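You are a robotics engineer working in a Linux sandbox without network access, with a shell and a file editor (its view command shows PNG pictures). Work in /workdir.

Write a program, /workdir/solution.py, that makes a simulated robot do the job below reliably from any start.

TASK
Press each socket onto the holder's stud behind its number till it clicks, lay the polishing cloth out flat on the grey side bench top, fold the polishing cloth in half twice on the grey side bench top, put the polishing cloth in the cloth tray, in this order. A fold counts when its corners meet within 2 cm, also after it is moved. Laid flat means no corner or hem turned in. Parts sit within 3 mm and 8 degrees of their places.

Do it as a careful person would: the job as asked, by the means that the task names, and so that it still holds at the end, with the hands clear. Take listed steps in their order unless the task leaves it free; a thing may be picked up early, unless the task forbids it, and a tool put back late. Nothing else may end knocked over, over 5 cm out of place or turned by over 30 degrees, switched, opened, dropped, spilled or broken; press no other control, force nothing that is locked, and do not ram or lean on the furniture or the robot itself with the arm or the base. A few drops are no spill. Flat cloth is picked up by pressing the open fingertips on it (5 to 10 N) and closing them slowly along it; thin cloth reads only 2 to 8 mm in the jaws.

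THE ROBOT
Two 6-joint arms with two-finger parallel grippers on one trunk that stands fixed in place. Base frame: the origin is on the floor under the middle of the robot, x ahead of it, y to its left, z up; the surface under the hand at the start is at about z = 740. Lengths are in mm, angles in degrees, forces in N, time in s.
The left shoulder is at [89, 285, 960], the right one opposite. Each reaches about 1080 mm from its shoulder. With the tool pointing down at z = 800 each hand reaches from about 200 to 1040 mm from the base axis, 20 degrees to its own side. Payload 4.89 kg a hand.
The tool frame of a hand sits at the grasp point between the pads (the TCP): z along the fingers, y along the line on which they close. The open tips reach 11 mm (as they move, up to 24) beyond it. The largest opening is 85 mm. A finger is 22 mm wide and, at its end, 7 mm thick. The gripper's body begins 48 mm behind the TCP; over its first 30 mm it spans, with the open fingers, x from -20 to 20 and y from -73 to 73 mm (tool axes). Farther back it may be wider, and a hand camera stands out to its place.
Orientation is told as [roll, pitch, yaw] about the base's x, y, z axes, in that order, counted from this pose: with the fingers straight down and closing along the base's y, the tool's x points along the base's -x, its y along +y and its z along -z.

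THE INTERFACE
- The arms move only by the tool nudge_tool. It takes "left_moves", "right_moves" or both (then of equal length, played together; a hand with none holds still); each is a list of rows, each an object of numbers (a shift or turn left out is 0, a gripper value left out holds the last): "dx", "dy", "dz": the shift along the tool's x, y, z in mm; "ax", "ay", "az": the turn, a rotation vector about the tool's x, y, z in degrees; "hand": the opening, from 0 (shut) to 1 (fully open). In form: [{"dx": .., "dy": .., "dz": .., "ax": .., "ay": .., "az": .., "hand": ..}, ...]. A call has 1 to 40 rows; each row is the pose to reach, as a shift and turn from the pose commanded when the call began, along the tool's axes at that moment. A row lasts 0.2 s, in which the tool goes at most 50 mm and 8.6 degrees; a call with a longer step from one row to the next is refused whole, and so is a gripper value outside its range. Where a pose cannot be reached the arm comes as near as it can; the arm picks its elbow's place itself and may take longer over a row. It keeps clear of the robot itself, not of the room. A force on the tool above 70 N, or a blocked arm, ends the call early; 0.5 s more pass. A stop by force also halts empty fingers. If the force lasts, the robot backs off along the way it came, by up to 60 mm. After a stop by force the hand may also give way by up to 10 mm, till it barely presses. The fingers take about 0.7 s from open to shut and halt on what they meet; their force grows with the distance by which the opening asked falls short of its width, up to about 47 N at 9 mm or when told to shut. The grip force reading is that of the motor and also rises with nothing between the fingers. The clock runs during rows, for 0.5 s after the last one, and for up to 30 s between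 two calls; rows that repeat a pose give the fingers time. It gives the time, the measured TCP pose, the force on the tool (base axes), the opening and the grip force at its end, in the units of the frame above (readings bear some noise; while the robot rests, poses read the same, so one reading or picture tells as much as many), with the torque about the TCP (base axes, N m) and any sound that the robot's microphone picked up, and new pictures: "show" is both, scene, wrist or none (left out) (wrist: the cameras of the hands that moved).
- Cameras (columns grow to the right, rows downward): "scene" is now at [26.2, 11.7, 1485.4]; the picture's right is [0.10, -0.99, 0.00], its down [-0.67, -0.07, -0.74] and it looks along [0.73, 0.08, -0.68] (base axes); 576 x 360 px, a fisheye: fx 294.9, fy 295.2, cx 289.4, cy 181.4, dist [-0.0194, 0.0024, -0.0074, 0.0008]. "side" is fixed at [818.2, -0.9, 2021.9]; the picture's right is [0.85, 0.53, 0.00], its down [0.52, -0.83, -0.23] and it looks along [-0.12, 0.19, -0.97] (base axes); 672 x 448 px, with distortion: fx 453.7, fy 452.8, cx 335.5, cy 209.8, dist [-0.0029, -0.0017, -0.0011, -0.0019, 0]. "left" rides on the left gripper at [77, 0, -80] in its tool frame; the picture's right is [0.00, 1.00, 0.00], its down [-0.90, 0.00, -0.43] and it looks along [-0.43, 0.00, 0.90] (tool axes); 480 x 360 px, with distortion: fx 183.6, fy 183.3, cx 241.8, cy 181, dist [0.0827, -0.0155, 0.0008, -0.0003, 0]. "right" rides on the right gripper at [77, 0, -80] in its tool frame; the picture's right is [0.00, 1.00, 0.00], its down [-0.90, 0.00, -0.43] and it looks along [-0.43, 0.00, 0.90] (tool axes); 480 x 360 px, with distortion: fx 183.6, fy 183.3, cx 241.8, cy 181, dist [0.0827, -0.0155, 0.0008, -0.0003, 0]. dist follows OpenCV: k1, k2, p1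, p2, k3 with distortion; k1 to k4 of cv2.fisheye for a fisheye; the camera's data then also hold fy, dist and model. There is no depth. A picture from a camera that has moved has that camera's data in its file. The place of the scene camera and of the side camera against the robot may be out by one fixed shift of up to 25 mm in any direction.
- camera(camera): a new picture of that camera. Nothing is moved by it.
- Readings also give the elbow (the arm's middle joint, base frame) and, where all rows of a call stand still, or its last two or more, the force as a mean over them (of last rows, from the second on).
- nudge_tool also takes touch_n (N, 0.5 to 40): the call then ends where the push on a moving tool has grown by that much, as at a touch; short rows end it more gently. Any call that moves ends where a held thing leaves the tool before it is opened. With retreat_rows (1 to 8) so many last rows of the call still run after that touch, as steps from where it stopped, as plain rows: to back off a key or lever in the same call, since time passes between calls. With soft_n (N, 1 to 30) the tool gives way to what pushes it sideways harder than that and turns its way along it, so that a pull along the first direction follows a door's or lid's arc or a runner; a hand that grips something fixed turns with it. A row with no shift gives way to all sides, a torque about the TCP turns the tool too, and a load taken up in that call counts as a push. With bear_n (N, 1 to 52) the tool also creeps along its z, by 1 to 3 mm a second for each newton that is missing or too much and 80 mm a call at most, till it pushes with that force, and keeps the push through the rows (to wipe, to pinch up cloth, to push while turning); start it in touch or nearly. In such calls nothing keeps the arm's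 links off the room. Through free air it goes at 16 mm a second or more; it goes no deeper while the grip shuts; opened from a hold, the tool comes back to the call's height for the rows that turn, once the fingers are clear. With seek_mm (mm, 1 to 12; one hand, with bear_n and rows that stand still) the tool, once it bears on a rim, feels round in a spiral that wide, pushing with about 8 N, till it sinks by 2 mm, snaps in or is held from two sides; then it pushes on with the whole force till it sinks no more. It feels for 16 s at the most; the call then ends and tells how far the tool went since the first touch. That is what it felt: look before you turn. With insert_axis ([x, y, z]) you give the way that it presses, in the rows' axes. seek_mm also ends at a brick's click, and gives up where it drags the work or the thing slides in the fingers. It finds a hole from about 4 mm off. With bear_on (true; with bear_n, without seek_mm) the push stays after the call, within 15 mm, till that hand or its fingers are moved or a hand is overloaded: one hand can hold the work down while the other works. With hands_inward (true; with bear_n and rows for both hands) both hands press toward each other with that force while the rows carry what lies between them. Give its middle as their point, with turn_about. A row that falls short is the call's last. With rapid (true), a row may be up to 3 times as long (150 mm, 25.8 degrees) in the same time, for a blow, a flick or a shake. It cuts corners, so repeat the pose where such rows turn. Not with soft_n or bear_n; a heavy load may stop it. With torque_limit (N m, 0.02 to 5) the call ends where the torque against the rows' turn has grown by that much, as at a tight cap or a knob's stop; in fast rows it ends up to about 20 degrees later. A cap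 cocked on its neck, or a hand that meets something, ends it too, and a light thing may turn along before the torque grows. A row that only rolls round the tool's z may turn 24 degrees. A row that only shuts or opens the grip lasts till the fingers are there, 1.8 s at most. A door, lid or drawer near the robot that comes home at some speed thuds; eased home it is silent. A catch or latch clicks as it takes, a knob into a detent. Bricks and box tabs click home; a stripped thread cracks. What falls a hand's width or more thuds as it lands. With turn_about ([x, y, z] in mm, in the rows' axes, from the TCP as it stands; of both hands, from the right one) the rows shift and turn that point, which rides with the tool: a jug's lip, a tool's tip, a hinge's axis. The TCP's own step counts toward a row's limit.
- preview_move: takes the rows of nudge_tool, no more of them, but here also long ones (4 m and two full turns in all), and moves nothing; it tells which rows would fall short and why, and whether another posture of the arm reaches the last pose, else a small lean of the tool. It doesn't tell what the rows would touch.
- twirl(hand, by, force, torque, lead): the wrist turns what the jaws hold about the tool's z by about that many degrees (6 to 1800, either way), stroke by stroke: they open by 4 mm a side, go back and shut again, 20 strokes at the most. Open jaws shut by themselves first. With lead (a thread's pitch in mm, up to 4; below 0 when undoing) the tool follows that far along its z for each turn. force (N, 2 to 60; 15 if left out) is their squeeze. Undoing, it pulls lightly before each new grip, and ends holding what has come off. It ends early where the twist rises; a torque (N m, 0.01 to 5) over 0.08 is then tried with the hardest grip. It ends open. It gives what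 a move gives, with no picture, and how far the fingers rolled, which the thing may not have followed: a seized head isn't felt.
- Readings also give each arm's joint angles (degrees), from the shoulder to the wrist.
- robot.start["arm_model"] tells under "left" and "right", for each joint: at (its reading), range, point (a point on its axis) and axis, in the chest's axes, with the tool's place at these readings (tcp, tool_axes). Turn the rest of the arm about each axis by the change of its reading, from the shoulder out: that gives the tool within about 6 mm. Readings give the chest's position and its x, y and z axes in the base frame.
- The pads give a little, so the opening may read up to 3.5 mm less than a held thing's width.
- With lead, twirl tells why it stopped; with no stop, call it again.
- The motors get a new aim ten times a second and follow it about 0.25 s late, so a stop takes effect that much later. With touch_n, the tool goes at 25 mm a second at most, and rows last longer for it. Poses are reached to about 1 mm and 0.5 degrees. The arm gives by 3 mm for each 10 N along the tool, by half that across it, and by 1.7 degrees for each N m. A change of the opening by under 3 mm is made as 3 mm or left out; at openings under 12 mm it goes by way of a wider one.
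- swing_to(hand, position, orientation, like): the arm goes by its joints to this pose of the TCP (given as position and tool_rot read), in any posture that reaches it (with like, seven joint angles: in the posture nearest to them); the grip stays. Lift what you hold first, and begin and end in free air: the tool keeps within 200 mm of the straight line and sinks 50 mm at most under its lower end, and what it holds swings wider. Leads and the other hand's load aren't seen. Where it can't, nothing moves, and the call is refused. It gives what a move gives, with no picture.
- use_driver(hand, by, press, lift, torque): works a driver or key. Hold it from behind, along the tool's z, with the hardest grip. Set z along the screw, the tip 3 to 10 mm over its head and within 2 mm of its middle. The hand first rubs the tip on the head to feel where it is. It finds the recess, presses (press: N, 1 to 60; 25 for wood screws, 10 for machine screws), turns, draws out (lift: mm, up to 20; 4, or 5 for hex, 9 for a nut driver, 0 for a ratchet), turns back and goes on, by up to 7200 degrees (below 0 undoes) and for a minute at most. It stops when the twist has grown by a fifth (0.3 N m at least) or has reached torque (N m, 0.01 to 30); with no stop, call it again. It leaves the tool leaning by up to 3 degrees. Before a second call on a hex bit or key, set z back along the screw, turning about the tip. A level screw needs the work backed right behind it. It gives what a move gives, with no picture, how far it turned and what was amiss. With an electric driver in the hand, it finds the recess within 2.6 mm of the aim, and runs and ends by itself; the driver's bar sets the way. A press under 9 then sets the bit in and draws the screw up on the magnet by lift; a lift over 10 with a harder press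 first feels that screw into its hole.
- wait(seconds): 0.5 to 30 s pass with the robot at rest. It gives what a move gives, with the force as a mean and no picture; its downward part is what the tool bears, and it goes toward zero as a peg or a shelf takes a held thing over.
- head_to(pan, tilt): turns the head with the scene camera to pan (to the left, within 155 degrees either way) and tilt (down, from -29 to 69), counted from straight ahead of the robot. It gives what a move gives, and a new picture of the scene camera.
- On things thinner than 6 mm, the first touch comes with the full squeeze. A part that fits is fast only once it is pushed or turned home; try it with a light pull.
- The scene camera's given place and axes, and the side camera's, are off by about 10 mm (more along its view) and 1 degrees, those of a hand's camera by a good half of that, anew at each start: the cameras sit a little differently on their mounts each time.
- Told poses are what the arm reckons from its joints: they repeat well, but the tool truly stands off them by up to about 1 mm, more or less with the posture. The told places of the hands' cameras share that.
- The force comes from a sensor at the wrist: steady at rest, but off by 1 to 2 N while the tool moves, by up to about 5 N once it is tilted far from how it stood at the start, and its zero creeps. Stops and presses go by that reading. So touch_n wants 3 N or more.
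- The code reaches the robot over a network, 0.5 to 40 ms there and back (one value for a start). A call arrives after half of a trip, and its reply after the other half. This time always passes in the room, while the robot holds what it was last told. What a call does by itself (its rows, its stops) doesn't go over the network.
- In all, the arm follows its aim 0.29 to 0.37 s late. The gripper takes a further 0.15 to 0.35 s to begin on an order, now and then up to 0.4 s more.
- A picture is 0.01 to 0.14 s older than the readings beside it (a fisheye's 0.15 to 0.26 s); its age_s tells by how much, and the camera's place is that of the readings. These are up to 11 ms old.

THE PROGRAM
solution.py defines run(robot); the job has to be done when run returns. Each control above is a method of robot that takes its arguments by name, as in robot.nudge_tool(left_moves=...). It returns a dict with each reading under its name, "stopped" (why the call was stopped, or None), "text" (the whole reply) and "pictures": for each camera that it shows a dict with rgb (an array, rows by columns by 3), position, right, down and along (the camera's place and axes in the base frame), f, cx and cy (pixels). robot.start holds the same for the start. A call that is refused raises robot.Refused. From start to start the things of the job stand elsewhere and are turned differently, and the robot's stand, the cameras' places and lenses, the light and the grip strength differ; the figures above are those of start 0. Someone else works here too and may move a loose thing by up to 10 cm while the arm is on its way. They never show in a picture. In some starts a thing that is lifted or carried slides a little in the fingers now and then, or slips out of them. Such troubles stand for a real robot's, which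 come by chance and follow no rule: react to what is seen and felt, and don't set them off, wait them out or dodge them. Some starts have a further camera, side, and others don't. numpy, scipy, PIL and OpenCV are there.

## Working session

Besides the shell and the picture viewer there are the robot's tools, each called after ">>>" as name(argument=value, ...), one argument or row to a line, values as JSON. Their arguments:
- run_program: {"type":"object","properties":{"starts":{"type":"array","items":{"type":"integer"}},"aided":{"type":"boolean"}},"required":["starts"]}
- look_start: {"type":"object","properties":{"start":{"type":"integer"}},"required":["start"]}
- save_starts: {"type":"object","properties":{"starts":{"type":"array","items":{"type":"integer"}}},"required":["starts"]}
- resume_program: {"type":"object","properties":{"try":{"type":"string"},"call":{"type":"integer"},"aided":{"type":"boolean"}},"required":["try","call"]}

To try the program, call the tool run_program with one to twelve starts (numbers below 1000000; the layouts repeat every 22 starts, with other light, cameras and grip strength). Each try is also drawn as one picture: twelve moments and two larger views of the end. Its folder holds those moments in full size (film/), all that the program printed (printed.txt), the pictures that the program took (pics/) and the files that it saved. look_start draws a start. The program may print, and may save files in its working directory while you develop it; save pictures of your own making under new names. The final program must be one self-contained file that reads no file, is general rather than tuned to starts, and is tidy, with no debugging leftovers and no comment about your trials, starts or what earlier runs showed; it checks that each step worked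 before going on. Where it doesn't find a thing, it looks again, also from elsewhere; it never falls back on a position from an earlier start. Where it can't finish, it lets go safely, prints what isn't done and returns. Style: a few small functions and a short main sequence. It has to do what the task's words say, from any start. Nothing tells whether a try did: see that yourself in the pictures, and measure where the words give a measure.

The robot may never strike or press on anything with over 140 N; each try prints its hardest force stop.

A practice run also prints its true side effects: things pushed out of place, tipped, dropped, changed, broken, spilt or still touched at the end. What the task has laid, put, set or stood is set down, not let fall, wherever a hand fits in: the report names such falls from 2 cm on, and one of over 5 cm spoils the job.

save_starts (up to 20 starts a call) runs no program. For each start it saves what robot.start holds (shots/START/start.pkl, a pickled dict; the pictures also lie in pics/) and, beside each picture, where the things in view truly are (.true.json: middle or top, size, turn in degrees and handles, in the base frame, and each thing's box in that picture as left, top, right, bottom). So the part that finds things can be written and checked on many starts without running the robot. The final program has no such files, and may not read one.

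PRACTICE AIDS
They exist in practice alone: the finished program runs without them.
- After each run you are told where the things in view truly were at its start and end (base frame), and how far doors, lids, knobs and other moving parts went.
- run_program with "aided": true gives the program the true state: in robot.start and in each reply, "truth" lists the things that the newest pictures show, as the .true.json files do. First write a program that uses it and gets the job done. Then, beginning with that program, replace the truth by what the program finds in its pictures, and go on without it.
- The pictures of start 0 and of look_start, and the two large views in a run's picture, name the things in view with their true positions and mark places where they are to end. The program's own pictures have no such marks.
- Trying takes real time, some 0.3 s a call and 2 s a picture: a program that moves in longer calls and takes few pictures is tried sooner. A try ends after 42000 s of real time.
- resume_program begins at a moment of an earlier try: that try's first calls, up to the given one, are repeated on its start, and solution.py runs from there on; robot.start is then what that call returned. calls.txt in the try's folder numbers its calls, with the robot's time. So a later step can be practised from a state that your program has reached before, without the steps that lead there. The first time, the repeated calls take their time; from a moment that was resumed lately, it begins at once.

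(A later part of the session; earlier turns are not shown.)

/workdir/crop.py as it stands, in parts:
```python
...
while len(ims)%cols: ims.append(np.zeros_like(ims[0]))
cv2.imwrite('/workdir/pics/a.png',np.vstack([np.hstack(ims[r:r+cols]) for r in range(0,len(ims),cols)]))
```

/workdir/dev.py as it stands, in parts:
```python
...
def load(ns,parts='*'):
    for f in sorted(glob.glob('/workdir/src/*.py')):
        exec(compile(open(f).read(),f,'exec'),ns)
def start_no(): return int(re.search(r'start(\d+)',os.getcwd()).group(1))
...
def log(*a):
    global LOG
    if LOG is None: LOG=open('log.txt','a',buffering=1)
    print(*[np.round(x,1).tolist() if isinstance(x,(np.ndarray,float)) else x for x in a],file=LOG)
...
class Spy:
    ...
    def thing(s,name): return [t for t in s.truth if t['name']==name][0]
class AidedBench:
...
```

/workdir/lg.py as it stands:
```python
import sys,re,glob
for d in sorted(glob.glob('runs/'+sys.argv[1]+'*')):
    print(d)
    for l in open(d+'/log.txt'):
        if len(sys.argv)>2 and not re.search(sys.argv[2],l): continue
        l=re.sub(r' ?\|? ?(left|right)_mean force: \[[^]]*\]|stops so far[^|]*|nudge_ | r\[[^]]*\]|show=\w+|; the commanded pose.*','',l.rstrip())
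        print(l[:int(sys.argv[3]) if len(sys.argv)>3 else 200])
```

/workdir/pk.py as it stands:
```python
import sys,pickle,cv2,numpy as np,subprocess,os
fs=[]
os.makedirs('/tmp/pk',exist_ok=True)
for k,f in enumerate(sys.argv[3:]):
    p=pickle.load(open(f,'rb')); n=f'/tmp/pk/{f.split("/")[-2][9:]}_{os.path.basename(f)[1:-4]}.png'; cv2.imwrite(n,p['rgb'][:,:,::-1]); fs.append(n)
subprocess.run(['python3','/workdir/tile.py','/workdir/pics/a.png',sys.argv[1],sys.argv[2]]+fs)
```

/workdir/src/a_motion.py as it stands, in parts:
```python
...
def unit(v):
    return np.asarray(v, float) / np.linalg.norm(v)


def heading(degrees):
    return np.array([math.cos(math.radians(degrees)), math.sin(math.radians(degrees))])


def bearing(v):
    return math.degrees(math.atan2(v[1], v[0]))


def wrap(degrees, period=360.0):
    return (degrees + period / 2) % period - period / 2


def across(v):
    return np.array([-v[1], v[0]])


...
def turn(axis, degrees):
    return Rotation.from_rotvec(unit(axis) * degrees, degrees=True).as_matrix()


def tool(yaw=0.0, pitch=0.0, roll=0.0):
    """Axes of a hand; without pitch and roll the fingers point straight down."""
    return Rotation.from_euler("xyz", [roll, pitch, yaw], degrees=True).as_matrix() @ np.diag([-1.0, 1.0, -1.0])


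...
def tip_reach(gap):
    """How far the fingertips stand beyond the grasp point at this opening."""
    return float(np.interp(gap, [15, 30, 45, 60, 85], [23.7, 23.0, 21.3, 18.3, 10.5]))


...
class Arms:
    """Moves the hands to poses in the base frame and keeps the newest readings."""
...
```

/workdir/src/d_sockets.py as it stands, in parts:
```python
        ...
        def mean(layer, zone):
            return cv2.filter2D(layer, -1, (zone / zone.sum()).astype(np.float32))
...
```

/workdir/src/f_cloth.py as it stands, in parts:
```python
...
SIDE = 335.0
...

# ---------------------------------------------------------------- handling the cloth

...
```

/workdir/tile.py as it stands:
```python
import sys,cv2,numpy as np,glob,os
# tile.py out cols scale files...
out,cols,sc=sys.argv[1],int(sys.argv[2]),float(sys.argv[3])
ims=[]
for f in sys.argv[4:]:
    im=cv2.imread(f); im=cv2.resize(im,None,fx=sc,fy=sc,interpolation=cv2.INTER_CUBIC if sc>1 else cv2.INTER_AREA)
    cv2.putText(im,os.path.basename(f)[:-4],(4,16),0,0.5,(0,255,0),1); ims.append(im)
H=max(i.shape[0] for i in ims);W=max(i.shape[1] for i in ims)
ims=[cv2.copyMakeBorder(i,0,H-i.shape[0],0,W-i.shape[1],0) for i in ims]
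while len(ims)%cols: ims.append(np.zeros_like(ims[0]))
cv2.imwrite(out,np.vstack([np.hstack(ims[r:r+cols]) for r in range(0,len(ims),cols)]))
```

```bash
cd /workdir && python3 lg.py 021 'VARIANT|PINCH|CLOTH' 150; cat > pz.py <<'E'
# pz.py cols zoom r0 r1 c0 c1 files : crops of pkl pictures
import sys,pickle,cv2,numpy as np,os
cols,z=int(sys.argv[1]),float(sys.argv[2]); r0,r1,c0,c1=map(int,sys.argv[3:7]); ims=[]
for f in sys.argv[7:]:
    im=cv2.resize(pickle.load(open(f,'rb'))['rgb'][r0:r1,c0:c1,::-1],None,fx=z,fy=z,interpolation=cv2.INTER_CUBIC); cv2.putText(im,f.split('/')[-2][9:]+os.path.basename(f)[:-4],(4,16),0,0.5,(0,255,0),1); ims.append(im)
while len(ims)%cols: ims.append(np.zeros_like(ims[0]))
cv2.imwrite('/workdir/pics/a.png',np.vstack([np.hstack(ims[r:r+cols]) for r in range(0,len(ims),cols)]))
E
python3 pz.py 3 1.6 130 300 100 380 runs/021_start4/p*_right.pkl
```

```text
runs/021_start4
    CLOTH [[550, 49, 741], [872, 43, 741], [891, 23, 749], [559, 47, 745]] 0.5 753.0
VARIANT 64 14 10
    CLOTH [[575, 34, 741], [848, 32, 741], [858, 8, 754], [590, 31, 744]] 0.5 765.0
PINCH [11.3]
    CLOTH [[568, 36, 743], [844, 30, 741], [844, -4, 752], [594, 25, 743]] 0.4 802.0
    CLOTH [[547, 48, 744], [845, 30, 741], [847, -2, 755], [574, 34, 744]] 0.5 765.0
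VARIANT 44 26 10
    CLOTH [[573, 19, 743], [848, 30, 741], [851, -2, 753], [617, 22, 746]] 0.5 766.0
PINCH [3.9]
    CLOTH [[588, 8, 748], [849, 30, 741], [853, -2, 754], [613, 22, 774]] 0.4 805.0
    CLOTH [[563, 18, 744], [849, 30, 741], [853, -2, 754], [589, 22, 744]] 0.5 765.0
VARIANT 80 20 6
    CLOTH [[575, 12, 745], [817, 31, 741], [815, 0, 749], [600, 15, 744]] 0.4 776.0
PINCH [4.3]
    CLOTH [[586, 11, 745], [796, 31, 741], [797, -4, 754], [611, 14, 744]] 0.4 817.0
    CLOTH [[583, 12, 745], [838, 25, 741], [827, -12, 749], [608, 15, 745]] 0.4 771.0
```

View /workdir/pics/a.png

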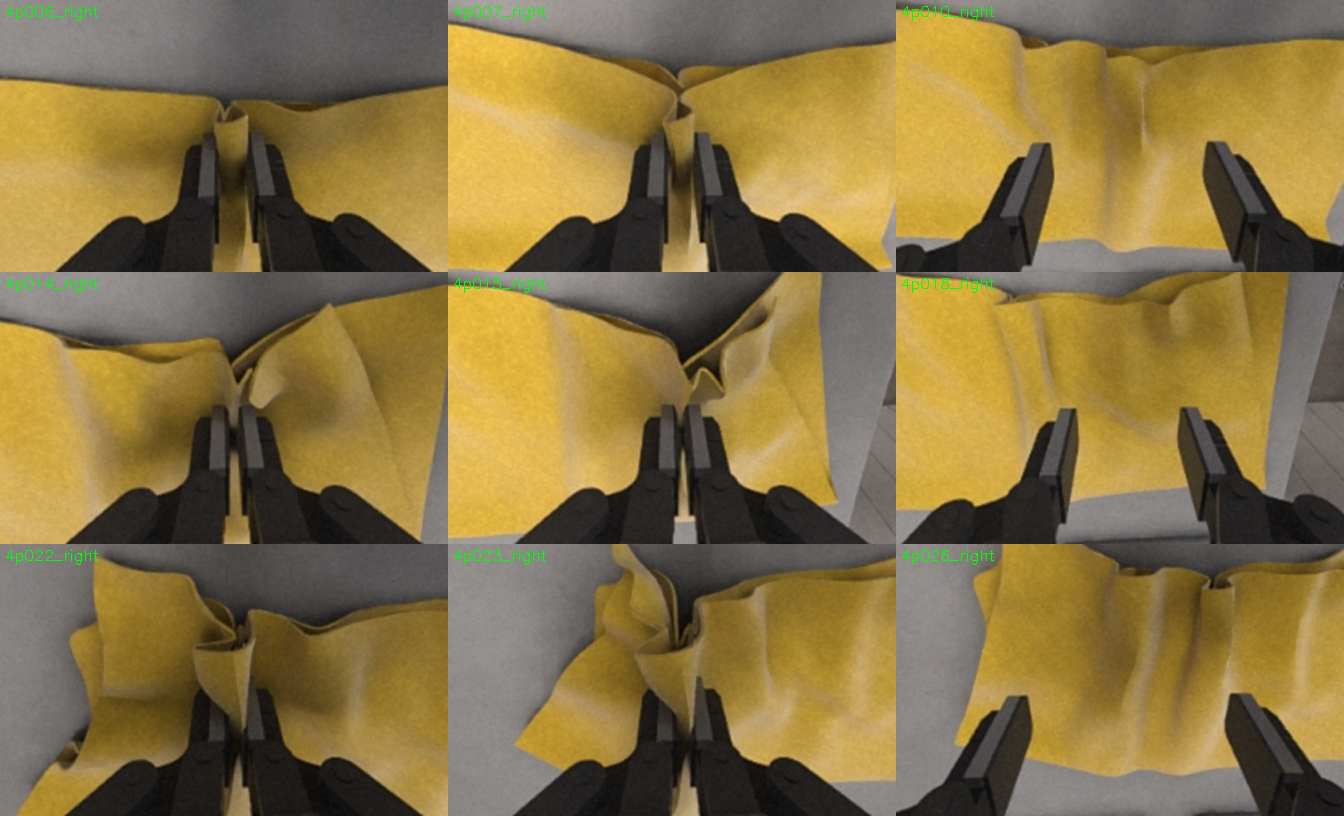

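```bash
cd /workdir && cp src/f_cloth.py f_cloth_old.py && python3 - <<'E'
s=open('src/f_cloth.py').read()
s=s[:s.index('# ---------------------------------------------------------------- handling the cloth')]
open('src/f_cloth.py','w').write(s.rstrip()+'\n')
E
cat > src/g_handle.py <<'E'


# ---------------------------------------------------------------- handling the cloth

SIDES = {"left": 1, "right": -1}
LOOP = 30.0


def leaned(axes, way, degrees):
    """These axes with the wrist leaned in that direction."""
    return turn(at(across(way), 0), degrees) @ axes


def tip_pose(hand, tip, axes, gap):
    """The pose that has the fingertips at tip, with the wrist leaned towards the arm's foot if the reach needs it."""
    foot = np.array([60.0, 420.0 * SIDES[hand], 960.0])
    for degrees in range(0, 60, 2):
        tilted = leaned(axes, unit(foot[:2] - tip[:2]), degrees)
        wrist = tip - 266 * tilted[:, 2] - foot
        outward = tilted[:2, 2] @ unit(wrist[:2])
        if math.hypot(math.sqrt(wrist[:2] @ wrist[:2] - 136 ** 2) - 100 * math.sqrt(1 - outward ** 2), wrist[2] - 100 * outward) < 805:
            break
    return tip - tip_reach(gap) * tilted[:, 2], tilted, gap


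def pinch(arms, bench, grips, gap=42.0):
    """Presses the open fingertips on {hand: (spot, axes)} and closes them. Gives what the jaws read."""
    def above(height):
        return {hand: tip_pose(hand, at(spot, bench.z + height), axes, gap) for hand, (spot, axes) in grips.items()}
    arms.go([above(120)])
    arms.go([above(10)], step=30)
    arms.go([{hand: (None, None, gap) for hand in grips}], hold=5, bear_n=8)
    arms.go([{hand: (None, None, opening) for hand in grips} for opening in [*np.linspace(gap, 0, 5)[1:], 0]], bear_n=8, show='wrist')
    dev.log('PINCH',[arms.gap(hand) for hand in grips])
    return [arms.gap(hand) for hand in grips]


class Hold:
    """The hands that carry the cloth, as one frame: its x points the way that the cloth is drawn."""

    def __init__(self, arms, bench, grips, way):
        self.arms, self.z = arms, bench.z
        self.middle, self.way = np.mean([spot for spot, _ in grips.values()], 0), way
        back = turn(UP, -way)
        self.grips = {hand: (back @ at(spot - self.middle, 0), back @ axes) for hand, (spot, axes) in grips.items()}

    def leg(self, middle, height, way, lean=0.0, gap=0.0):
        return {hand: tip_pose(hand, at(middle, self.z + height) + turn(UP, way) @ offset, leaned(turn(UP, way) @ axes, heading(way), lean), gap)
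                for hand, (offset, axes) in self.grips.items()}

    def lift(self, height, middle, way, lean=0.0):
        """Raises the cloth and takes it to that place and way."""
        legs = [self.leg(self.middle, 0.4 * height, self.way)]
        legs += [self.leg(self.middle + share * (middle - self.middle), height * min(1, 0.6 + share), self.way + share * (way - self.way), share * lean)
                 for share in (0.25, 0.5, 0.75, 1)]
        self.middle, self.way = middle, way
        return self.arms.go(legs, step=20, hold=3, show='both')

    def lay(self, path, lean=0.0, step=14):
        """Draws the cloth along (distance, height) points of its way, and lets it go."""
        ahead = heading(self.way)
        arrived = self.arms.go([self.leg(self.middle + distance * ahead, height, self.way, lean) for distance, height in path], step=step, show='both')
        distance, height = path[-1]
        end = self.middle + (distance + 15) * ahead
        self.arms.go([self.leg(end, height, self.way, lean, 30)], hold=2, show='wrist')
        self.arms.go([self.leg(end + 5 * ahead, height + 40, self.way, lean, 30), self.leg(end - 30 * ahead, height + 110, self.way, 0, 30)], step=25)
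        return arrived


def closing(hand, direction, swing=0.0):
    """Upright axes that close along this direction, the way round that suits the arm before and after the swing."""
    home = -45 * SIDES[hand] - swing / 2
    return tool(home + wrap(bearing(direction) - 90 - home, 180))


def relay(arms, bench, corners, way, goal_way):
    """Pinches the two corners of the edge that faces this way and lays the cloth out anew behind them."""
    ahead = heading(way)
    corners = sorted(corners, key=lambda corner: -corner[1])
    along = unit(corners[0] - corners[1])
    grips = {hand: (corner - 16 * side * along - 15 * ahead, leaned(closing(hand, ahead, goal_way - way), ahead, 3))
             for (hand, side), corner in zip(SIDES.items(), corners)}
    pinch(arms, bench, grips, 40)
    hold = Hold(arms, bench, grips, way)
    if goal_way == 0:
        hold.lift(330, np.array([bench.front - 40, bench.spread[1]]), 0)
        hold.lay([(0, 250), (90, 240), (280, 50), (362, 16)], step=18)
    else:
        hold.lift(340, np.array([bench.front + 390, bench.spread[1]]), goal_way, 45)
        hold.lay([(5, 305), (120, 200), (280, 60), (340, 20)], 45, step=18)


def fold(arms, bench, ends, insets, way, end, drag):
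    """Lifts the cloth by the line between ends (left hand's first) and lays it down doubled, the crease at end."""
    along, ahead = unit(ends[0] - ends[1]), heading(way)
    spots = [ends[0] - insets[0] * along, ends[1] + insets[1] * along]
    grips = {hand: (spot, closing(hand, ahead)) for hand, spot in zip(HANDS, spots)}
    pinch(arms, bench, grips, 44)
    hold = Hold(arms, bench, grips, way)
    hang = (SIDE - 41) / 2
    hold.lift(hang + 35, end - (hang + drag) * ahead, way)
    hold.lay([(0, hang + 8), (70, hang - 50), (hang + 0.4 * drag, 35), (hang + drag, 12)], step=12)
E
cat > xc.py <<'E'
# cloth experiments (dev)
import dev
from dev import log
dev.load(globals())
def corners(spy): return np.array(spy.thing('polishing cloth')['own_corners'])
def report(c):
    log('CORNERS',[round(math.dist(c[i],c[j])) for i,j in ((0,1),(1,2),(2,3),(3,0),(0,2),(1,3))])
def survey(arms,spy,bench,mid=None,h=380):
    mid=bench.spread if mid is None else mid
    arms.go([{"left": (at(mid + [-8, 100], bench.z + 250), tool(-30), 40),"right": (at(mid + [-100, -330], bench.z + 250), tool(30), 40)},
             {"left": (at(mid + [-8, 0], bench.z + h), tool(), OPEN)}], hold=1, show='both')
    c=corners(spy); log('SURVEY',spy.n); report(c); return c[:,:2]
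def begin(robot):
    spy=dev.Spy(robot); arms=Arms(spy)
    r=spy.nudge_tool(left_moves=[{}],show='both'); spy.truth=r['truth']
    if not [t for t in spy.truth if 'bench' in t['name']]: spy.truth=spy.truth+[dict(name='grey side bench top',top=BENCHES[dev.start_no()%22])]
    return spy,arms,dev.AidedBench(spy)
BENCHES={4:[863,95,740]}
E
cat > solution.py <<'E'
import sys; sys.path.insert(0,'/workdir')
from xc import *
def run(robot):
    spy,arms,bench=begin(robot); f=bench.front
    c=corners(spy)[:,:2]
    far,near=(c[1]+c[2])/2,(c[0]+c[3])/2; yaw=bearing(far-near)
    relay(arms,bench,[c[1],c[2]],yaw,0)
    c=survey(arms,spy,bench)
    far,near=(c[1]+c[2])/2,(c[0]+c[3])/2; yaw=bearing(far-near)
    arms.go([{'left':(at(far+[-80,100],900),None,None),'right':(at(near+[0,-150],900),None,None)}])
    fold(arms,bench,[far,near],(16,16),yaw+90,(far+near)/2+heading(yaw+90)*110,80)
    c=survey(arms,spy,bench)
    far,near=(c[1]+c[2])/2,(c[0]+c[3])/2; yaw=bearing(far-near)
    r=(far+near)/2; l=r+heading(yaw+90)*165
    arms.go([{'left':(at(l+[0,60],950),tool(-90),44),'right':(at(r+[0,-60],950),tool(90),44)}])
    fold(arms,bench,[l,r],(14,24),yaw,(l+r)/2+heading(yaw)*100,80)
    c=survey(arms,spy,bench)
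E
```

```text
(no output)
```

>>> resume_program(
  try="017_start4",
  call=57,
  aided=true,
)

```text
start 4: the program ran to its end; ended at 254 s after 30 calls; force stops 0; side effects: none; picture: runs/022_start4/film.png
truly, at the start (base frame, mm): ten millimetre socket middle [620.0, 449.0, 763.0], turned -90.0 degrees; eleven millimetre socket middle [680.0, 425.0, 763.0], turned -53.0 degrees; twelve millimetre socket middle [620.0, 303.0, 763.0], turned -16.0 degrees; thirteen millimetre socket middle [680.0, 328.0, 763.0], turned 21.0 degrees; fourteen millimetre socket middle [680.0, 522.0, 763.0], turned 58.0 degrees; fifteen millimetre socket middle [620.0, 352.0, 763.0], turned 95.0 degrees; seventeen millimetre socket middle [680.0, 376.0, 763.0], turned 132.0 degrees; nineteen millimetre socket middle [620.0, 400.0, 763.0], turned 169.0 degrees; twenty-one millimetre socket middle [680.0, 473.0, 763.0], turned -154.0 degrees; twenty-two millimetre socket middle [620.0, 497.0, 763.0], turned -117.0 degrees; twenty-four millimetre socket middle [680.0, 279.0, 763.0], turned -80.0 degrees; polishing cloth middle [750.0, 8.0, 760.0], its own corners [[759.0, 138.0, 741.0], [740.0, 18.0, 741.0], [692.0, -115.0, 741.0], [739.0, -96.0, 752.0]], 20% lying open; grey side bench top top [863.0, 95.0, 740.0], turned -90.0 degrees; cloth tray inside top [718.0, -279.0, 744.0], turned -80.0 degrees; draining pan middle [650.0, 400.0, 746.0], turned -90.0 degrees; socket holder middle [820.0, 375.0, 751.0], turned -90.0 degrees
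truly, at the end (base frame, mm): ten millimetre socket middle [620.0, 449.0, 763.0], turned -90.0 degrees; eleven millimetre socket middle [680.0, 425.0, 763.0], turned -53.0 degrees; twelve millimetre socket middle [620.0, 303.0, 763.0], turned -16.0 degrees; thirteen millimetre socket middle [680.0, 328.0, 763.0], turned 21.0 degrees; fourteen millimetre socket middle [680.0, 522.0, 763.0], turned 58.0 degrees; fifteen millimetre socket middle [620.0, 352.0, 763.0], turned 95.0 degrees; seventeen millimetre socket middle [680.0, 376.0, 763.0], turned 132.0 degrees; nineteen millimetre socket middle [620.0, 400.0, 763.0], turned 169.0 degrees; twenty-one millimetre socket middle [680.0, 473.0, 763.0], turned -154.0 degrees; twenty-two millimetre socket middle [620.0, 497.0, 763.0], turned -117.0 degrees; twenty-four millimetre socket middle [680.0, 279.0, 763.0], turned -80.0 degrees; polishing cloth middle [755.0, 110.0, 748.0], its own corners [[640.0, 108.0, 752.0], [707.0, 121.0, 741.0], [685.0, 21.0, 741.0], [681.0, 22.0, 741.0]], 28% lying open; grey side bench top top [863.0, 95.0, 740.0], turned -90.0 degrees; cloth tray inside top [717.0, -318.0, 744.0], turned -80.0 degrees; cloth tray middle [717.0, -318.0, 757.0], turned -80.0 degrees
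```

```bash
cd /workdir && python3 lg.py 022 'CORNERS|PINCH|CLOTH|SURVEY|reach|stopp|lean' 170; cd runs/022_start4; ls *.pkl | tr '\n' ' '; cd ../..; python3 pk.py 3 1.0 runs/022_start4/p010_left.pkl runs/022_start4/p020_left.pkl runs/022_start4/p030_left.pkl runs/022_start4/p025_right.pkl runs/022_start4/p026_right.pkl runs/022_start4/p026_left.pkl
```

```text
runs/022_start4
    CLOTH [[553, 219, 741], [874, 193, 752], [869, -129, 758], [542, -114, 741]] 1.0 758.0
    CLOTH [[557, 216, 741], [861, 195, 751], [857, -122, 743], [553, -119, 741]] 1.0 767.0
PINCH [2.3, 10.5]
    CLOTH [[496, 225, 765], [491, 205, 1076], [506, -116, 1066], [513, -106, 760]] 0.1 1083.0
    CLOTH [[548, 213, 741], [852, 204, 762], [868, -116, 752], [557, -122, 741]] 0.9 770.0
    CLOTH [[551, 211, 741], [879, 205, 755], [891, -117, 752], [564, -124, 741]] 1.0 758.0
    CLOTH [[551, 211, 741], [879, 205, 755], [893, -119, 741], [564, -124, 741]] 1.0 755.0
SURVEY 10
CORNERS [328, 325, 329, 335, 475, 456]
    CLOTH [[551, 193, 741], [880, 186, 754], [892, -103, 741], [562, -104, 741]] 0.9 761.0
PINCH [2.7, 2.7]
    CLOTH [[556, -86, 765], [884, -68, 777], [890, -94, 770], [564, -84, 766]] 0.1 935.0
    CLOTH [[550, 6, 742], [886, 6, 741], [888, 0, 745], [558, 3, 743]] 0.5 763.0
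    CLOTH [[552, 14, 743], [888, 20, 741], [889, 15, 745], [560, 12, 743]] 0.5 755.0
SURVEY 20
CORNERS [336, 6, 329, 8, 337, 328]
    CLOTH [[562, 20, 743], [880, 29, 741], [871, 15, 743], [578, 13, 743]] 0.5 762.0
PINCH [3.5, 2.7]
    CLOTH [[592, 74, 741], [642, 102, 741], [623, 7, 773], [594, 15, 768]] 0.1 935.0
    CLOTH [[631, 106, 752], [698, 119, 741], [677, 18, 741], [671, 20, 741]] 0.3 785.0
    CLOTH [[639, 108, 752], [707, 121, 741], [685, 21, 741], [681, 22, 741]] 0.3 786.0
    CLOTH [[640, 108, 752], [707, 121, 741], [685, 21, 741], [681, 22, 741]] 0.3 786.0
SURVEY 30
CORNERS [69, 102, 4, 96, 99, 102]
p001_left.pkl p001_scene.pkl p005_left.pkl p005_right.pkl p006_left.pkl p006_right.pkl p006_scene.pkl p007_left.pkl p007_right.pkl p007_scene.pkl p008_left.pkl p008_right.pkl p010_left.pkl p010_right.pkl p010_scene.pkl p015_left.pkl p015_right.pkl p016_left.pkl p016_right.pkl p016_scene.pkl p017_left.pkl p017_right.pkl p017_scene.pkl p018_left.pkl p018_right.pkl p020_left.pkl p020_right.pkl p020_scene.pkl p025_left.pkl p025_right.pkl p026_left.pkl p026_right.pkl p026_scene.pkl p027_left.pkl p027_right.pkl p027_scene.pkl p028_left.pkl p028_right.pkl p030_left.pkl p030_right.pkl p030_scene.pkl 
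```

View /workdir/pics/a.png

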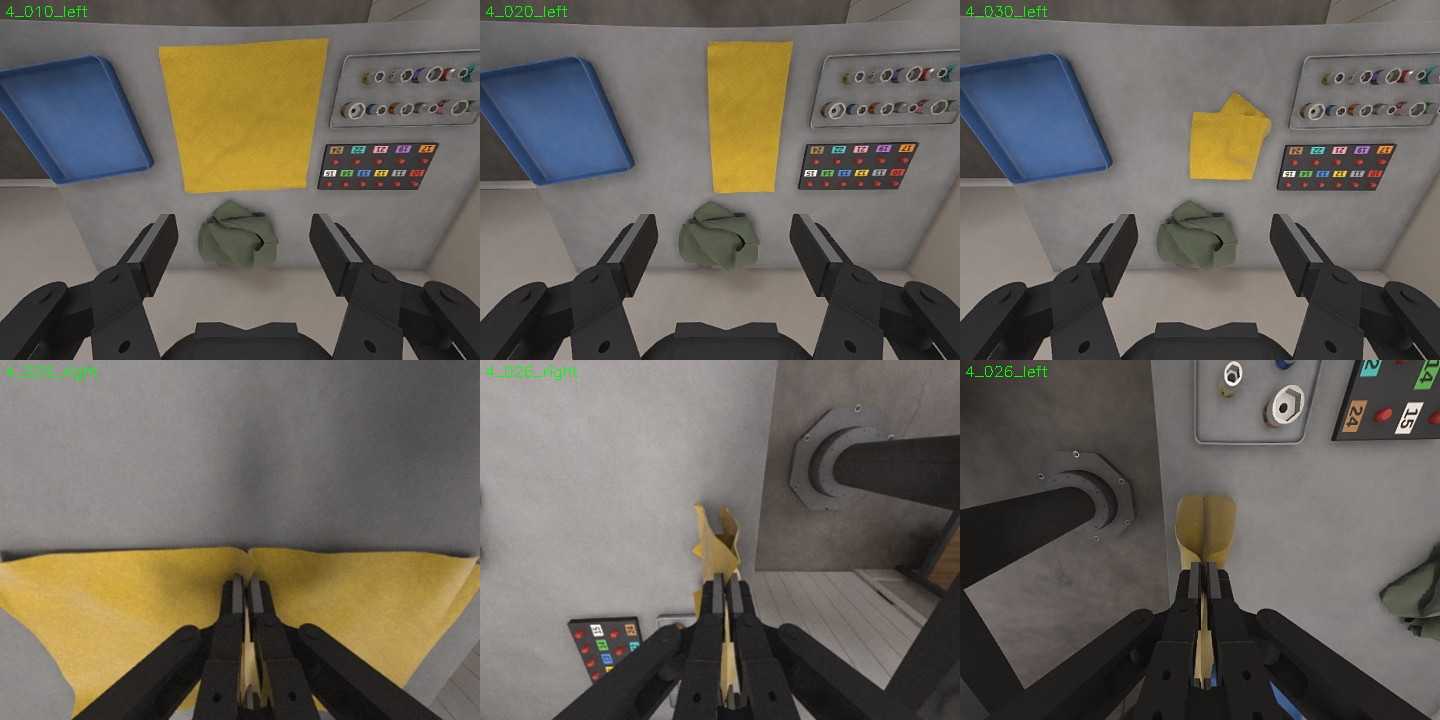

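```bash
cd /workdir && sed -n 3,16p runs/022_start4/log.txt | grep '^#' | cut -c1-220; sed -i 's/def fold(arms, bench, ends, insets, way, end, drag):/def fold(arms, bench, ends, insets, way, end, drag, gap=44):/; s/    pinch(arms, bench, grips, 44)/    pinch(arms, bench, grips, gap)/; s/hang = (SIDE - 41) \/ 2/hang = (SIDE - gap + 3) \/ 2/' src/g_handle.py
cat > solution.py <<'E'
import sys; sys.path.insert(0,'/workdir')
from xc import *
def run(robot):
    spy,arms,bench=begin(robot); f=bench.front
    c=corners(spy)[:,:2]
    far,near=(c[1]+c[2])/2,(c[0]+c[3])/2; yaw=bearing(far-near)
    r=(far+near)/2; l=r+heading(yaw+90)*165
    arms.go([{'left':(at(l+[0,60],950),tool(-90),44),'right':(at(r+[0,-60],950),tool(90),44)}])
    fold(arms,bench,[l,r],(14,18),yaw,(l+r)/2+heading(yaw)*100,80,66)
    c=survey(arms,spy,bench)
E
grep -n . runs/022_start4/calls.txt | sed -n 76,79p
```

```text
#2 nudge_ pinch t=158.7 (3s) L[860.5,176.3,882.0] r[-3,0,-94] F[0.1,0.3,-0.4] g40.2/0 R[856.0,-112.7,881.2] r[3,0,86] F[0.1,-0.1,0.1] g40.2/0 
#3 nudge_ pinch t=161.1 (5s) L[860.3,177.0,770.7] r[-3,0,-94] F[0.1,0.4,0.1] g40.2/0 R[856.2,-112.4,771.5] r[3,0,86] F[0.0,0.4,-0.2] g40.2/0 
#4 nudge_ pinch t=162.9 (9s) L[860.6,176.7,763.5] r[-2,0,-94] F[2.0,0.9,7.8] g40.6/1 R[856.8,-112.5,764.1] r[2,0,86] F[0.2,-0.2,8.3] g40.6/1 bear_n=8 
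#5 nudge_ pinch t=166.2 (20s) L[859.7,176.3,764.8] r[-3,0,-94] F[-2.1,0.4,8.4] g2.3/37 R[855.3,-111.9,766.0] r[3,0,86] F[-1.4,-0.4,8.8] g10.5/32 bear_n=8 show=wrist 
#6 nudge_ lift t=173.8 (42s) L[490.4,186.7,1089.7] r[-3,0,-90] F[-0.1,0.1,-0.1] g2.3/37 R[503.6,-105.2,1088.4] r[3,0,90] F[0.3,0.8,0.2] g10.5/32 show=both 
#7 nudge_ lay t=180.7 (38s) L[851.8,185.4,774.8] r[-3,0,-90] F[-0.4,0.3,0.1] g2.3/36 R[865.3,-105.1,775.2] r[3,0,90] F[-0.3,0.4,0.0] g10.5/33 show=both 
#8 nudge_ lay t=181.9 (6s) L[866.9,185.3,774.1] r[-3,0,-90] F[-0.1,0.5,-0.5] g30.4/0 R[880.7,-105.5,774.1] r[3,0,90] F[0.0,-0.1,-0.2] g30.4/0 show=wrist 
#9 nudge_ lay t=183.8 (4s) L[836.6,185.9,884.6] r[-3,0,-90] F[0.6,0.6,-0.4] g30.4/0 R[850.9,-105.4,883.8] r[3,0,90] F[0.2,0.0,-0.4] g30.4/0 
#10 nudge_  t=187.1 (4s) L[716.9,41.4,1116.1] r[0,0,0] F[-0.5,0.7,-0.1] g84.6/0 R[625.8,-290.4,984.6] r[0,0,30] F[0.1,0.3,0.1] g40.6/0 show=both 
76:76 216.5 s nudge_tool
77:77 220.2 s nudge_tool
78:78 223.2 s nudge_tool
79:79 224.5 s nudge_tool
```

>>> resume_program(
  try="022_start4",
  call=77,
  aided=true,
)

```text
start 4: the program ran to its end; ended at 253 s after 11 calls; force stops 0; side effects: none; picture: runs/023_start4/film.png
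truly, at the start (base frame, mm): ten millimetre socket middle [620.0, 449.0, 763.0], turned -90.0 degrees; eleven millimetre socket middle [680.0, 425.0, 763.0], turned -53.0 degrees; twelve millimetre socket middle [620.0, 303.0, 763.0], turned -16.0 degrees; thirteen millimetre socket middle [680.0, 328.0, 763.0], turned 21.0 degrees; fourteen millimetre socket middle [680.0, 522.0, 763.0], turned 58.0 degrees; fifteen millimetre socket middle [620.0, 352.0, 763.0], turned 95.0 degrees; seventeen millimetre socket middle [680.0, 376.0, 763.0], turned 132.0 degrees; nineteen millimetre socket middle [620.0, 400.0, 763.0], turned 169.0 degrees; twenty-one millimetre socket middle [680.0, 473.0, 763.0], turned -154.0 degrees; twenty-two millimetre socket middle [620.0, 497.0, 763.0], turned -117.0 degrees; twenty-four millimetre socket middle [680.0, 279.0, 763.0], turned -80.0 degrees; polishing cloth middle [750.0, 8.0, 760.0], its own corners [[759.0, 138.0, 741.0], [740.0, 18.0, 741.0], [692.0, -115.0, 741.0], [739.0, -96.0, 752.0]], 20% lying open; grey side bench top top [863.0, 95.0, 740.0], turned -90.0 degrees; cloth tray inside top [718.0, -279.0, 744.0], turned -80.0 degrees; draining pan middle [650.0, 400.0, 746.0], turned -90.0 degrees; socket holder middle [820.0, 375.0, 751.0], turned -90.0 degrees
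truly, at the end (base frame, mm): ten millimetre socket middle [620.0, 449.0, 763.0], turned -90.0 degrees; eleven millimetre socket middle [680.0, 425.0, 763.0], turned -53.0 degrees; twelve millimetre socket middle [620.0, 303.0, 763.0], turned -16.0 degrees; thirteen millimetre socket middle [680.0, 328.0, 763.0], turned 21.0 degrees; fourteen millimetre socket middle [680.0, 522.0, 763.0], turned 58.0 degrees; fifteen millimetre socket middle [620.0, 352.0, 763.0], turned 95.0 degrees; seventeen millimetre socket middle [680.0, 376.0, 763.0], turned 132.0 degrees; nineteen millimetre socket middle [620.0, 400.0, 763.0], turned 169.0 degrees; twenty-one millimetre socket middle [680.0, 473.0, 763.0], turned -154.0 degrees; twenty-two millimetre socket middle [620.0, 497.0, 763.0], turned -117.0 degrees; twenty-four millimetre socket middle [680.0, 279.0, 763.0], turned -80.0 degrees; polishing cloth middle [765.0, 102.0, 745.0], its own corners [[668.0, 54.0, 752.0], [667.0, 67.0, 751.0], [688.0, 25.0, 741.0], [697.0, 13.0, 741.0]], 29% lying open; grey side bench top top [863.0, 95.0, 740.0], turned -90.0 degrees; cloth tray inside top [717.0, -318.0, 744.0], turned -80.0 degrees; cloth tray middle [717.0, -318.0, 757.0], turned -80.0 degrees
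```

```bash
cd /workdir && python3 lg.py 023 'CORNERS|PINCH|CLOTH|SURVEY|reach|stopp|lean' 170; d=runs/023_start4; python3 pz.py 3 1.5 60 300 100 400 $d/p006_right.pkl $d/p007_right.pkl $d/p008_right.pkl $d/p009_right.pkl $d/p009_left.pkl $d/p011_left.pkl
```

```text
runs/023_start4
    CLOTH [[552, 14, 743], [888, 20, 741], [889, 15, 745], [560, 12, 743]] 0.5 755.0
    CLOTH [[578, 20, 743], [865, 27, 741], [867, 22, 745], [586, 17, 743]] 0.4 773.0
PINCH [3.5, 12.1]
    CLOTH [[612, 60, 741], [617, 64, 741], [623, 26, 760], [596, 13, 774]] 0.1 937.0
    CLOTH [[656, 62, 752], [656, 76, 751], [674, 32, 741], [683, 19, 741]] 0.3 776.0
    CLOTH [[668, 54, 752], [667, 67, 751], [688, 25, 741], [697, 13, 741]] 0.3 764.0
SURVEY 11
CORNERS [13, 48, 15, 51, 37, 63]
```

View /workdir/pics/a.png

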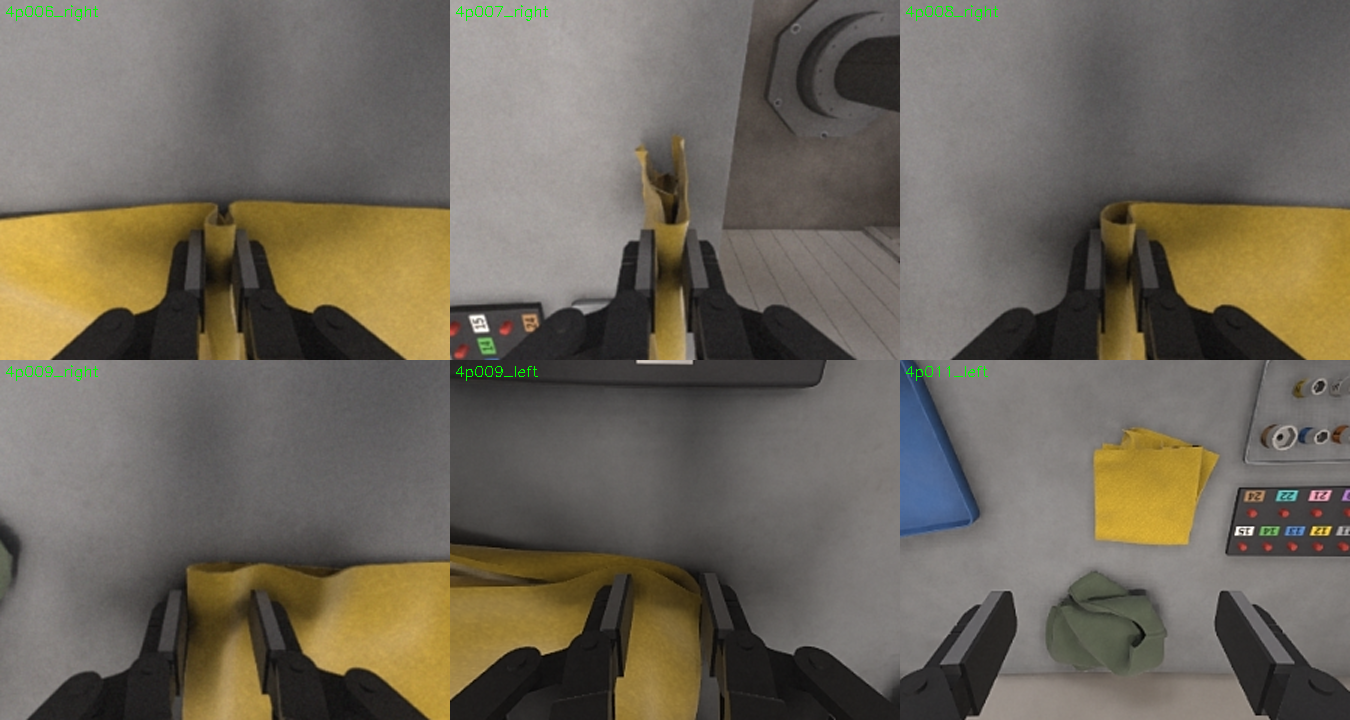

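```bash
cd /workdir && cat > solution.py <<'E'
import sys; sys.path.insert(0,'/workdir')
from xc import *
def run(robot):
    spy,arms,bench=begin(robot); f=bench.front
    c=corners(spy)[:,:2]
    far,near=(c[1]+c[2])/2,(c[0]+c[3])/2; yaw=bearing(far-near); ahead=heading(yaw); inw=heading(yaw+90)
    r=(far+near)/2; l=r+inw*165
    arms.go([{'left':(at(l+[0,60],950),tool(-90),44),'right':(at(r+[0,-60],950),tool(0),44)}])
    gap=44
    grips={'left':(l-14*inw,tool(yaw-90)),'right':(r+15*inw,leaned(tool(yaw),-inw,3))}
    def above(height): return {hand: tip_pose(hand, at(spot, bench.z + height), axes, gap) for hand, (spot, axes) in grips.items()}
    arms.go([above(120)]); arms.go([above(10)], step=30)
    arms.go([{hand: (None, None, gap) for hand in grips}], hold=5, bear_n=8)
    p=arms.aim['right'][0]
    arms.go([{'left':(None,None,o),'right':(p+at(inw,0)*(gap-o)/2,None,o)} for o in [*np.linspace(gap, 0, 7)[1:], 0]], bear_n=8, show='wrist')
    log('PINCH',arms.gap('left'),arms.gap('right'))
    grips['right']=(r+(15+21)*inw,grips['right'][1])
    hold = Hold(arms, bench, grips, yaw); hang=147; drag=80; end=(l+r)/2+ahead*100
    hold.lift(hang + 35, end - (hang + drag) * ahead, yaw)
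    hold.lay([(0, hang + 8), (70, hang - 50), (hang + 0.4 * drag, 35), (hang + drag, 12)], step=12)
    c=survey(arms,spy,bench)
E
```

```text
(no output)
```

>>> resume_program(
  try="022_start4",
  call=77,
  aided=true,
)

```text
start 4: the program ran to its end; ended at 251 s after 11 calls; force stops 0; side effects: none; picture: runs/024_start4/film.png
truly, at the start (base frame, mm): ten millimetre socket middle [620.0, 449.0, 763.0], turned -90.0 degrees; eleven millimetre socket middle [680.0, 425.0, 763.0], turned -53.0 degrees; twelve millimetre socket middle [620.0, 303.0, 763.0], turned -16.0 degrees; thirteen millimetre socket middle [680.0, 328.0, 763.0], turned 21.0 degrees; fourteen millimetre socket middle [680.0, 522.0, 763.0], turned 58.0 degrees; fifteen millimetre socket middle [620.0, 352.0, 763.0], turned 95.0 degrees; seventeen millimetre socket middle [680.0, 376.0, 763.0], turned 132.0 degrees; nineteen millimetre socket middle [620.0, 400.0, 763.0], turned 169.0 degrees; twenty-one millimetre socket middle [680.0, 473.0, 763.0], turned -154.0 degrees; twenty-two millimetre socket middle [620.0, 497.0, 763.0], turned -117.0 degrees; twenty-four millimetre socket middle [680.0, 279.0, 763.0], turned -80.0 degrees; polishing cloth middle [750.0, 8.0, 760.0], its own corners [[759.0, 138.0, 741.0], [740.0, 18.0, 741.0], [692.0, -115.0, 741.0], [739.0, -96.0, 752.0]], 20% lying open; grey side bench top top [863.0, 95.0, 740.0], turned -90.0 degrees; cloth tray inside top [718.0, -279.0, 744.0], turned -80.0 degrees; draining pan middle [650.0, 400.0, 746.0], turned -90.0 degrees; socket holder middle [820.0, 375.0, 751.0], turned -90.0 degrees
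truly, at the end (base frame, mm): ten millimetre socket middle [620.0, 449.0, 763.0], turned -90.0 degrees; eleven millimetre socket middle [680.0, 425.0, 763.0], turned -53.0 degrees; twelve millimetre socket middle [620.0, 303.0, 763.0], turned -16.0 degrees; thirteen millimetre socket middle [680.0, 328.0, 763.0], turned 21.0 degrees; fourteen millimetre socket middle [680.0, 522.0, 763.0], turned 58.0 degrees; fifteen millimetre socket middle [620.0, 352.0, 763.0], turned 95.0 degrees; seventeen millimetre socket middle [680.0, 376.0, 763.0], turned 132.0 degrees; nineteen millimetre socket middle [620.0, 400.0, 763.0], turned 169.0 degrees; twenty-one millimetre socket middle [680.0, 473.0, 763.0], turned -154.0 degrees; twenty-two millimetre socket middle [620.0, 497.0, 763.0], turned -117.0 degrees; twenty-four millimetre socket middle [680.0, 279.0, 763.0], turned -80.0 degrees; polishing cloth middle [785.0, 83.0, 746.0], its own corners [[664.0, 56.0, 741.0], [808.0, -9.0, 756.0], [804.0, -25.0, 751.0], [696.0, -5.0, 741.0]], 32% lying open; grey side bench top top [863.0, 95.0, 740.0], turned -90.0 degrees; cloth tray inside top [717.0, -318.0, 744.0], turned -80.0 degrees; cloth tray middle [717.0, -318.0, 757.0], turned -80.0 degrees
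```

```bash
cd /workdir && python3 lg.py 024 'CORNERS|PINCH|CLOTH|SURVEY|reach|stopp|lean' 170; d=runs/024_start4; python3 pz.py 3 1.5 60 300 100 400 $d/p006_right.pkl $d/p007_right.pkl $d/p007_left.pkl $d/p008_right.pkl $d/p009_right.pkl $d/p011_left.pkl
```

```text
runs/024_start4
    CLOTH [[552, 14, 743], [888, 20, 741], [889, 15, 745], [560, 12, 743]] 0.5 755.0
    CLOTH [[565, 24, 742], [860, 29, 741], [865, 25, 746], [573, 24, 743]] 0.4 765.0
PINCH 2.3 3.5
    CLOTH [[608, 46, 741], [633, -6, 837], [646, -21, 833], [578, -7, 808]] 0.1 938.0
    CLOTH [[652, 68, 741], [794, -9, 755], [788, -24, 751], [684, 3, 741]] 0.3 769.0
    CLOTH [[664, 56, 741], [808, -9, 756], [804, -25, 751], [696, -5, 741]] 0.3 767.0
SURVEY 11
CORNERS [159, 17, 110, 69, 162, 113]
```

View /workdir/pics/a.png

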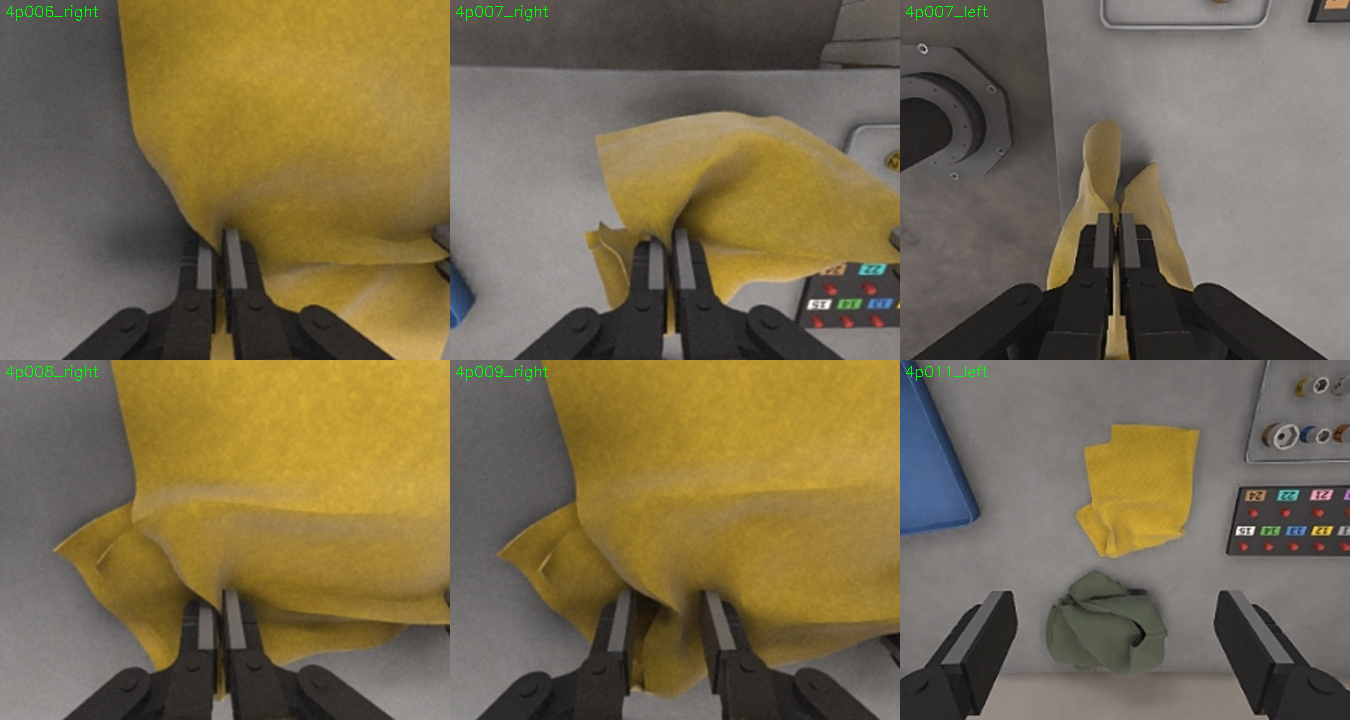

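```bash
cd /workdir && cat >> xc.py <<'E'
def fold1(arms,bench,c,over=22,y=-84):
    far,near=(c[1]+c[2])/2,(c[0]+c[3])/2
    along=unit(far-near); way=bearing(along)-90; ahead=heading(way)
    arms.go([{'left':(at(far+[-80,100],900),None,None),'right':(at(near+[0,-150],900),None,None)}])
    grips={hand:(spot,closing(hand,ahead)) for hand,spot in zip(HANDS,[far-16*along,near+16*along])}
    pinch(arms,bench,grips,44)
    hold=Hold(arms,bench,grips,way); hang=147; drag=80
    hold.lift(hang+35,np.array([bench.front-over+math.dist(far,near)/2,y+hang+drag]),-90)
    hold.lay([(0, hang + 8), (70, hang - 50), (hang + 0.4 * drag, 35), (hang + drag, 12)], step=12)
def faces(arms,bench,ys,lean=55,gap=40):
    back=np.array([-1.,0]); A={h:leaned(tool(-90*s),back,lean) for h,s in SIDES.items()}
    def P(out,g): return {h:tip_pose(h,np.array([bench.front-3,y,bench.z+2])-out*A[h][:,2],A[h],g) for h,y in zip(HANDS,ys)}
    arms.go([{h:(np.array([bench.front+20,y+60*SIDES[h],bench.z+200]),tool(-90*SIDES[h]),gap) for h,y in zip(HANDS,ys)},P(90,gap)])
    arms.go([P(0,gap)],step=15,hold=1,show='wrist')
    arms.go([P(0,0)],show='wrist')
    log('FACES',arms.gap('left'),arms.gap('right'))
E
cat > solution.py <<'E'
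import sys; sys.path.insert(0,'/workdir')
from xc import *
def run(robot):
    spy,arms,bench=begin(robot); f=bench.front
    fold1(arms,bench,corners(spy)[:,:2])
    c=survey(arms,spy,bench)
    near=(c[0]+c[3])/2; far=(c[1]+c[2])/2
    faces(arms,bench,[near[1]-16,near[1]-165+16])
    depth=f-3-near[0]; log('DEPTH',depth)
    def P(x,y,h,lean,g=0): return {hand:tip_pose(hand,np.array([x,y-82.5+s*66.5,bench.z+h]),leaned(tool(-90*s),np.array([1.,0]),lean),g) for hand,s in SIDES.items()}
    e=far[0]-depth
    arms.go([P(f+5,near[1],30,-55),P(f+70,near[1],100,-40),P(f+160,(near[1]+far[1])/2,115,0),P(e-45,far[1],55,30),P(e,far[1],8,30)],step=14,hold=1,show='wrist')
    arms.go([P(e+10,far[1],8,30,30)],hold=1,show='wrist')
    arms.go([P(e+45,far[1],8,30,30)],step=10,show='wrist')
    arms.go([P(e+45,far[1],50,20,30),P(e,far[1],120,0,30)],step=25)
    c=survey(arms,spy,bench)
E
```

```text
(no output)
```

>>> resume_program(
  try="022_start4",
  call=67,
  aided=true,
)

```text
start 4: the program ran to its end; ended at 240 s after 19 calls; force stops 0; side effects: none; picture: runs/025_start4/film.png
truly, at the start (base frame, mm): ten millimetre socket middle [620.0, 449.0, 763.0], turned -90.0 degrees; eleven millimetre socket middle [680.0, 425.0, 763.0], turned -53.0 degrees; twelve millimetre socket middle [620.0, 303.0, 763.0], turned -16.0 degrees; thirteen millimetre socket middle [680.0, 328.0, 763.0], turned 21.0 degrees; fourteen millimetre socket middle [680.0, 522.0, 763.0], turned 58.0 degrees; fifteen millimetre socket middle [620.0, 352.0, 763.0], turned 95.0 degrees; seventeen millimetre socket middle [680.0, 376.0, 763.0], turned 132.0 degrees; nineteen millimetre socket middle [620.0, 400.0, 763.0], turned 169.0 degrees; twenty-one millimetre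 socket middle [680.0, 473.0, 763.0], turned -154.0 degrees; twenty-two millimetre socket middle [620.0, 497.0, 763.0], turned -117.0 degrees; twenty-four millimetre socket middle [680.0, 279.0, 763.0], turned -80.0 degrees; polishing cloth middle [750.0, 8.0, 760.0], its own corners [[759.0, 138.0, 741.0], [740.0, 18.0, 741.0], [692.0, -115.0, 741.0], [739.0, -96.0, 752.0]], 20% lying open; grey side bench top top [863.0, 95.0, 740.0], turned -90.0 degrees; cloth tray inside top [718.0, -279.0, 744.0], turned -80.0 degrees; draining pan middle [650.0, 400.0, 746.0], turned -90.0 degrees; socket holder middle [820.0, 375.0, 751.0], turned -90.0 degrees
truly, at the end (base frame, mm): ten millimetre socket middle [620.0, 449.0, 763.0], turned -90.0 degrees; eleven millimetre socket middle [680.0, 425.0, 763.0], turned -53.0 degrees; twelve millimetre socket middle [620.0, 303.0, 763.0], turned -16.0 degrees; thirteen millimetre socket middle [680.0, 328.0, 763.0], turned 21.0 degrees; fourteen millimetre socket middle [680.0, 522.0, 763.0], turned 58.0 degrees; fifteen millimetre socket middle [620.0, 352.0, 763.0], turned 95.0 degrees; seventeen millimetre socket middle [680.0, 376.0, 763.0], turned 132.0 degrees; nineteen millimetre socket middle [620.0, 400.0, 763.0], turned 169.0 degrees; twenty-one millimetre socket middle [680.0, 473.0, 763.0], turned -154.0 degrees; twenty-two millimetre socket middle [620.0, 497.0, 763.0], turned -117.0 degrees; twenty-four millimetre socket middle [680.0, 279.0, 763.0], turned -80.0 degrees; polishing cloth middle [879.0, 7.0, 751.0], its own corners [[873.0, 113.0, 767.0], [951.0, 23.0, 757.0], [937.0, 35.0, 743.0], [839.0, 58.0, 753.0]], 26% lying open; grey side bench top top [863.0, 95.0, 740.0], turned -90.0 degrees; cloth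 tray inside top [717.0, -318.0, 744.0], turned -80.0 degrees; cloth tray middle [717.0, -318.0, 757.0], turned -80.0 degrees
```

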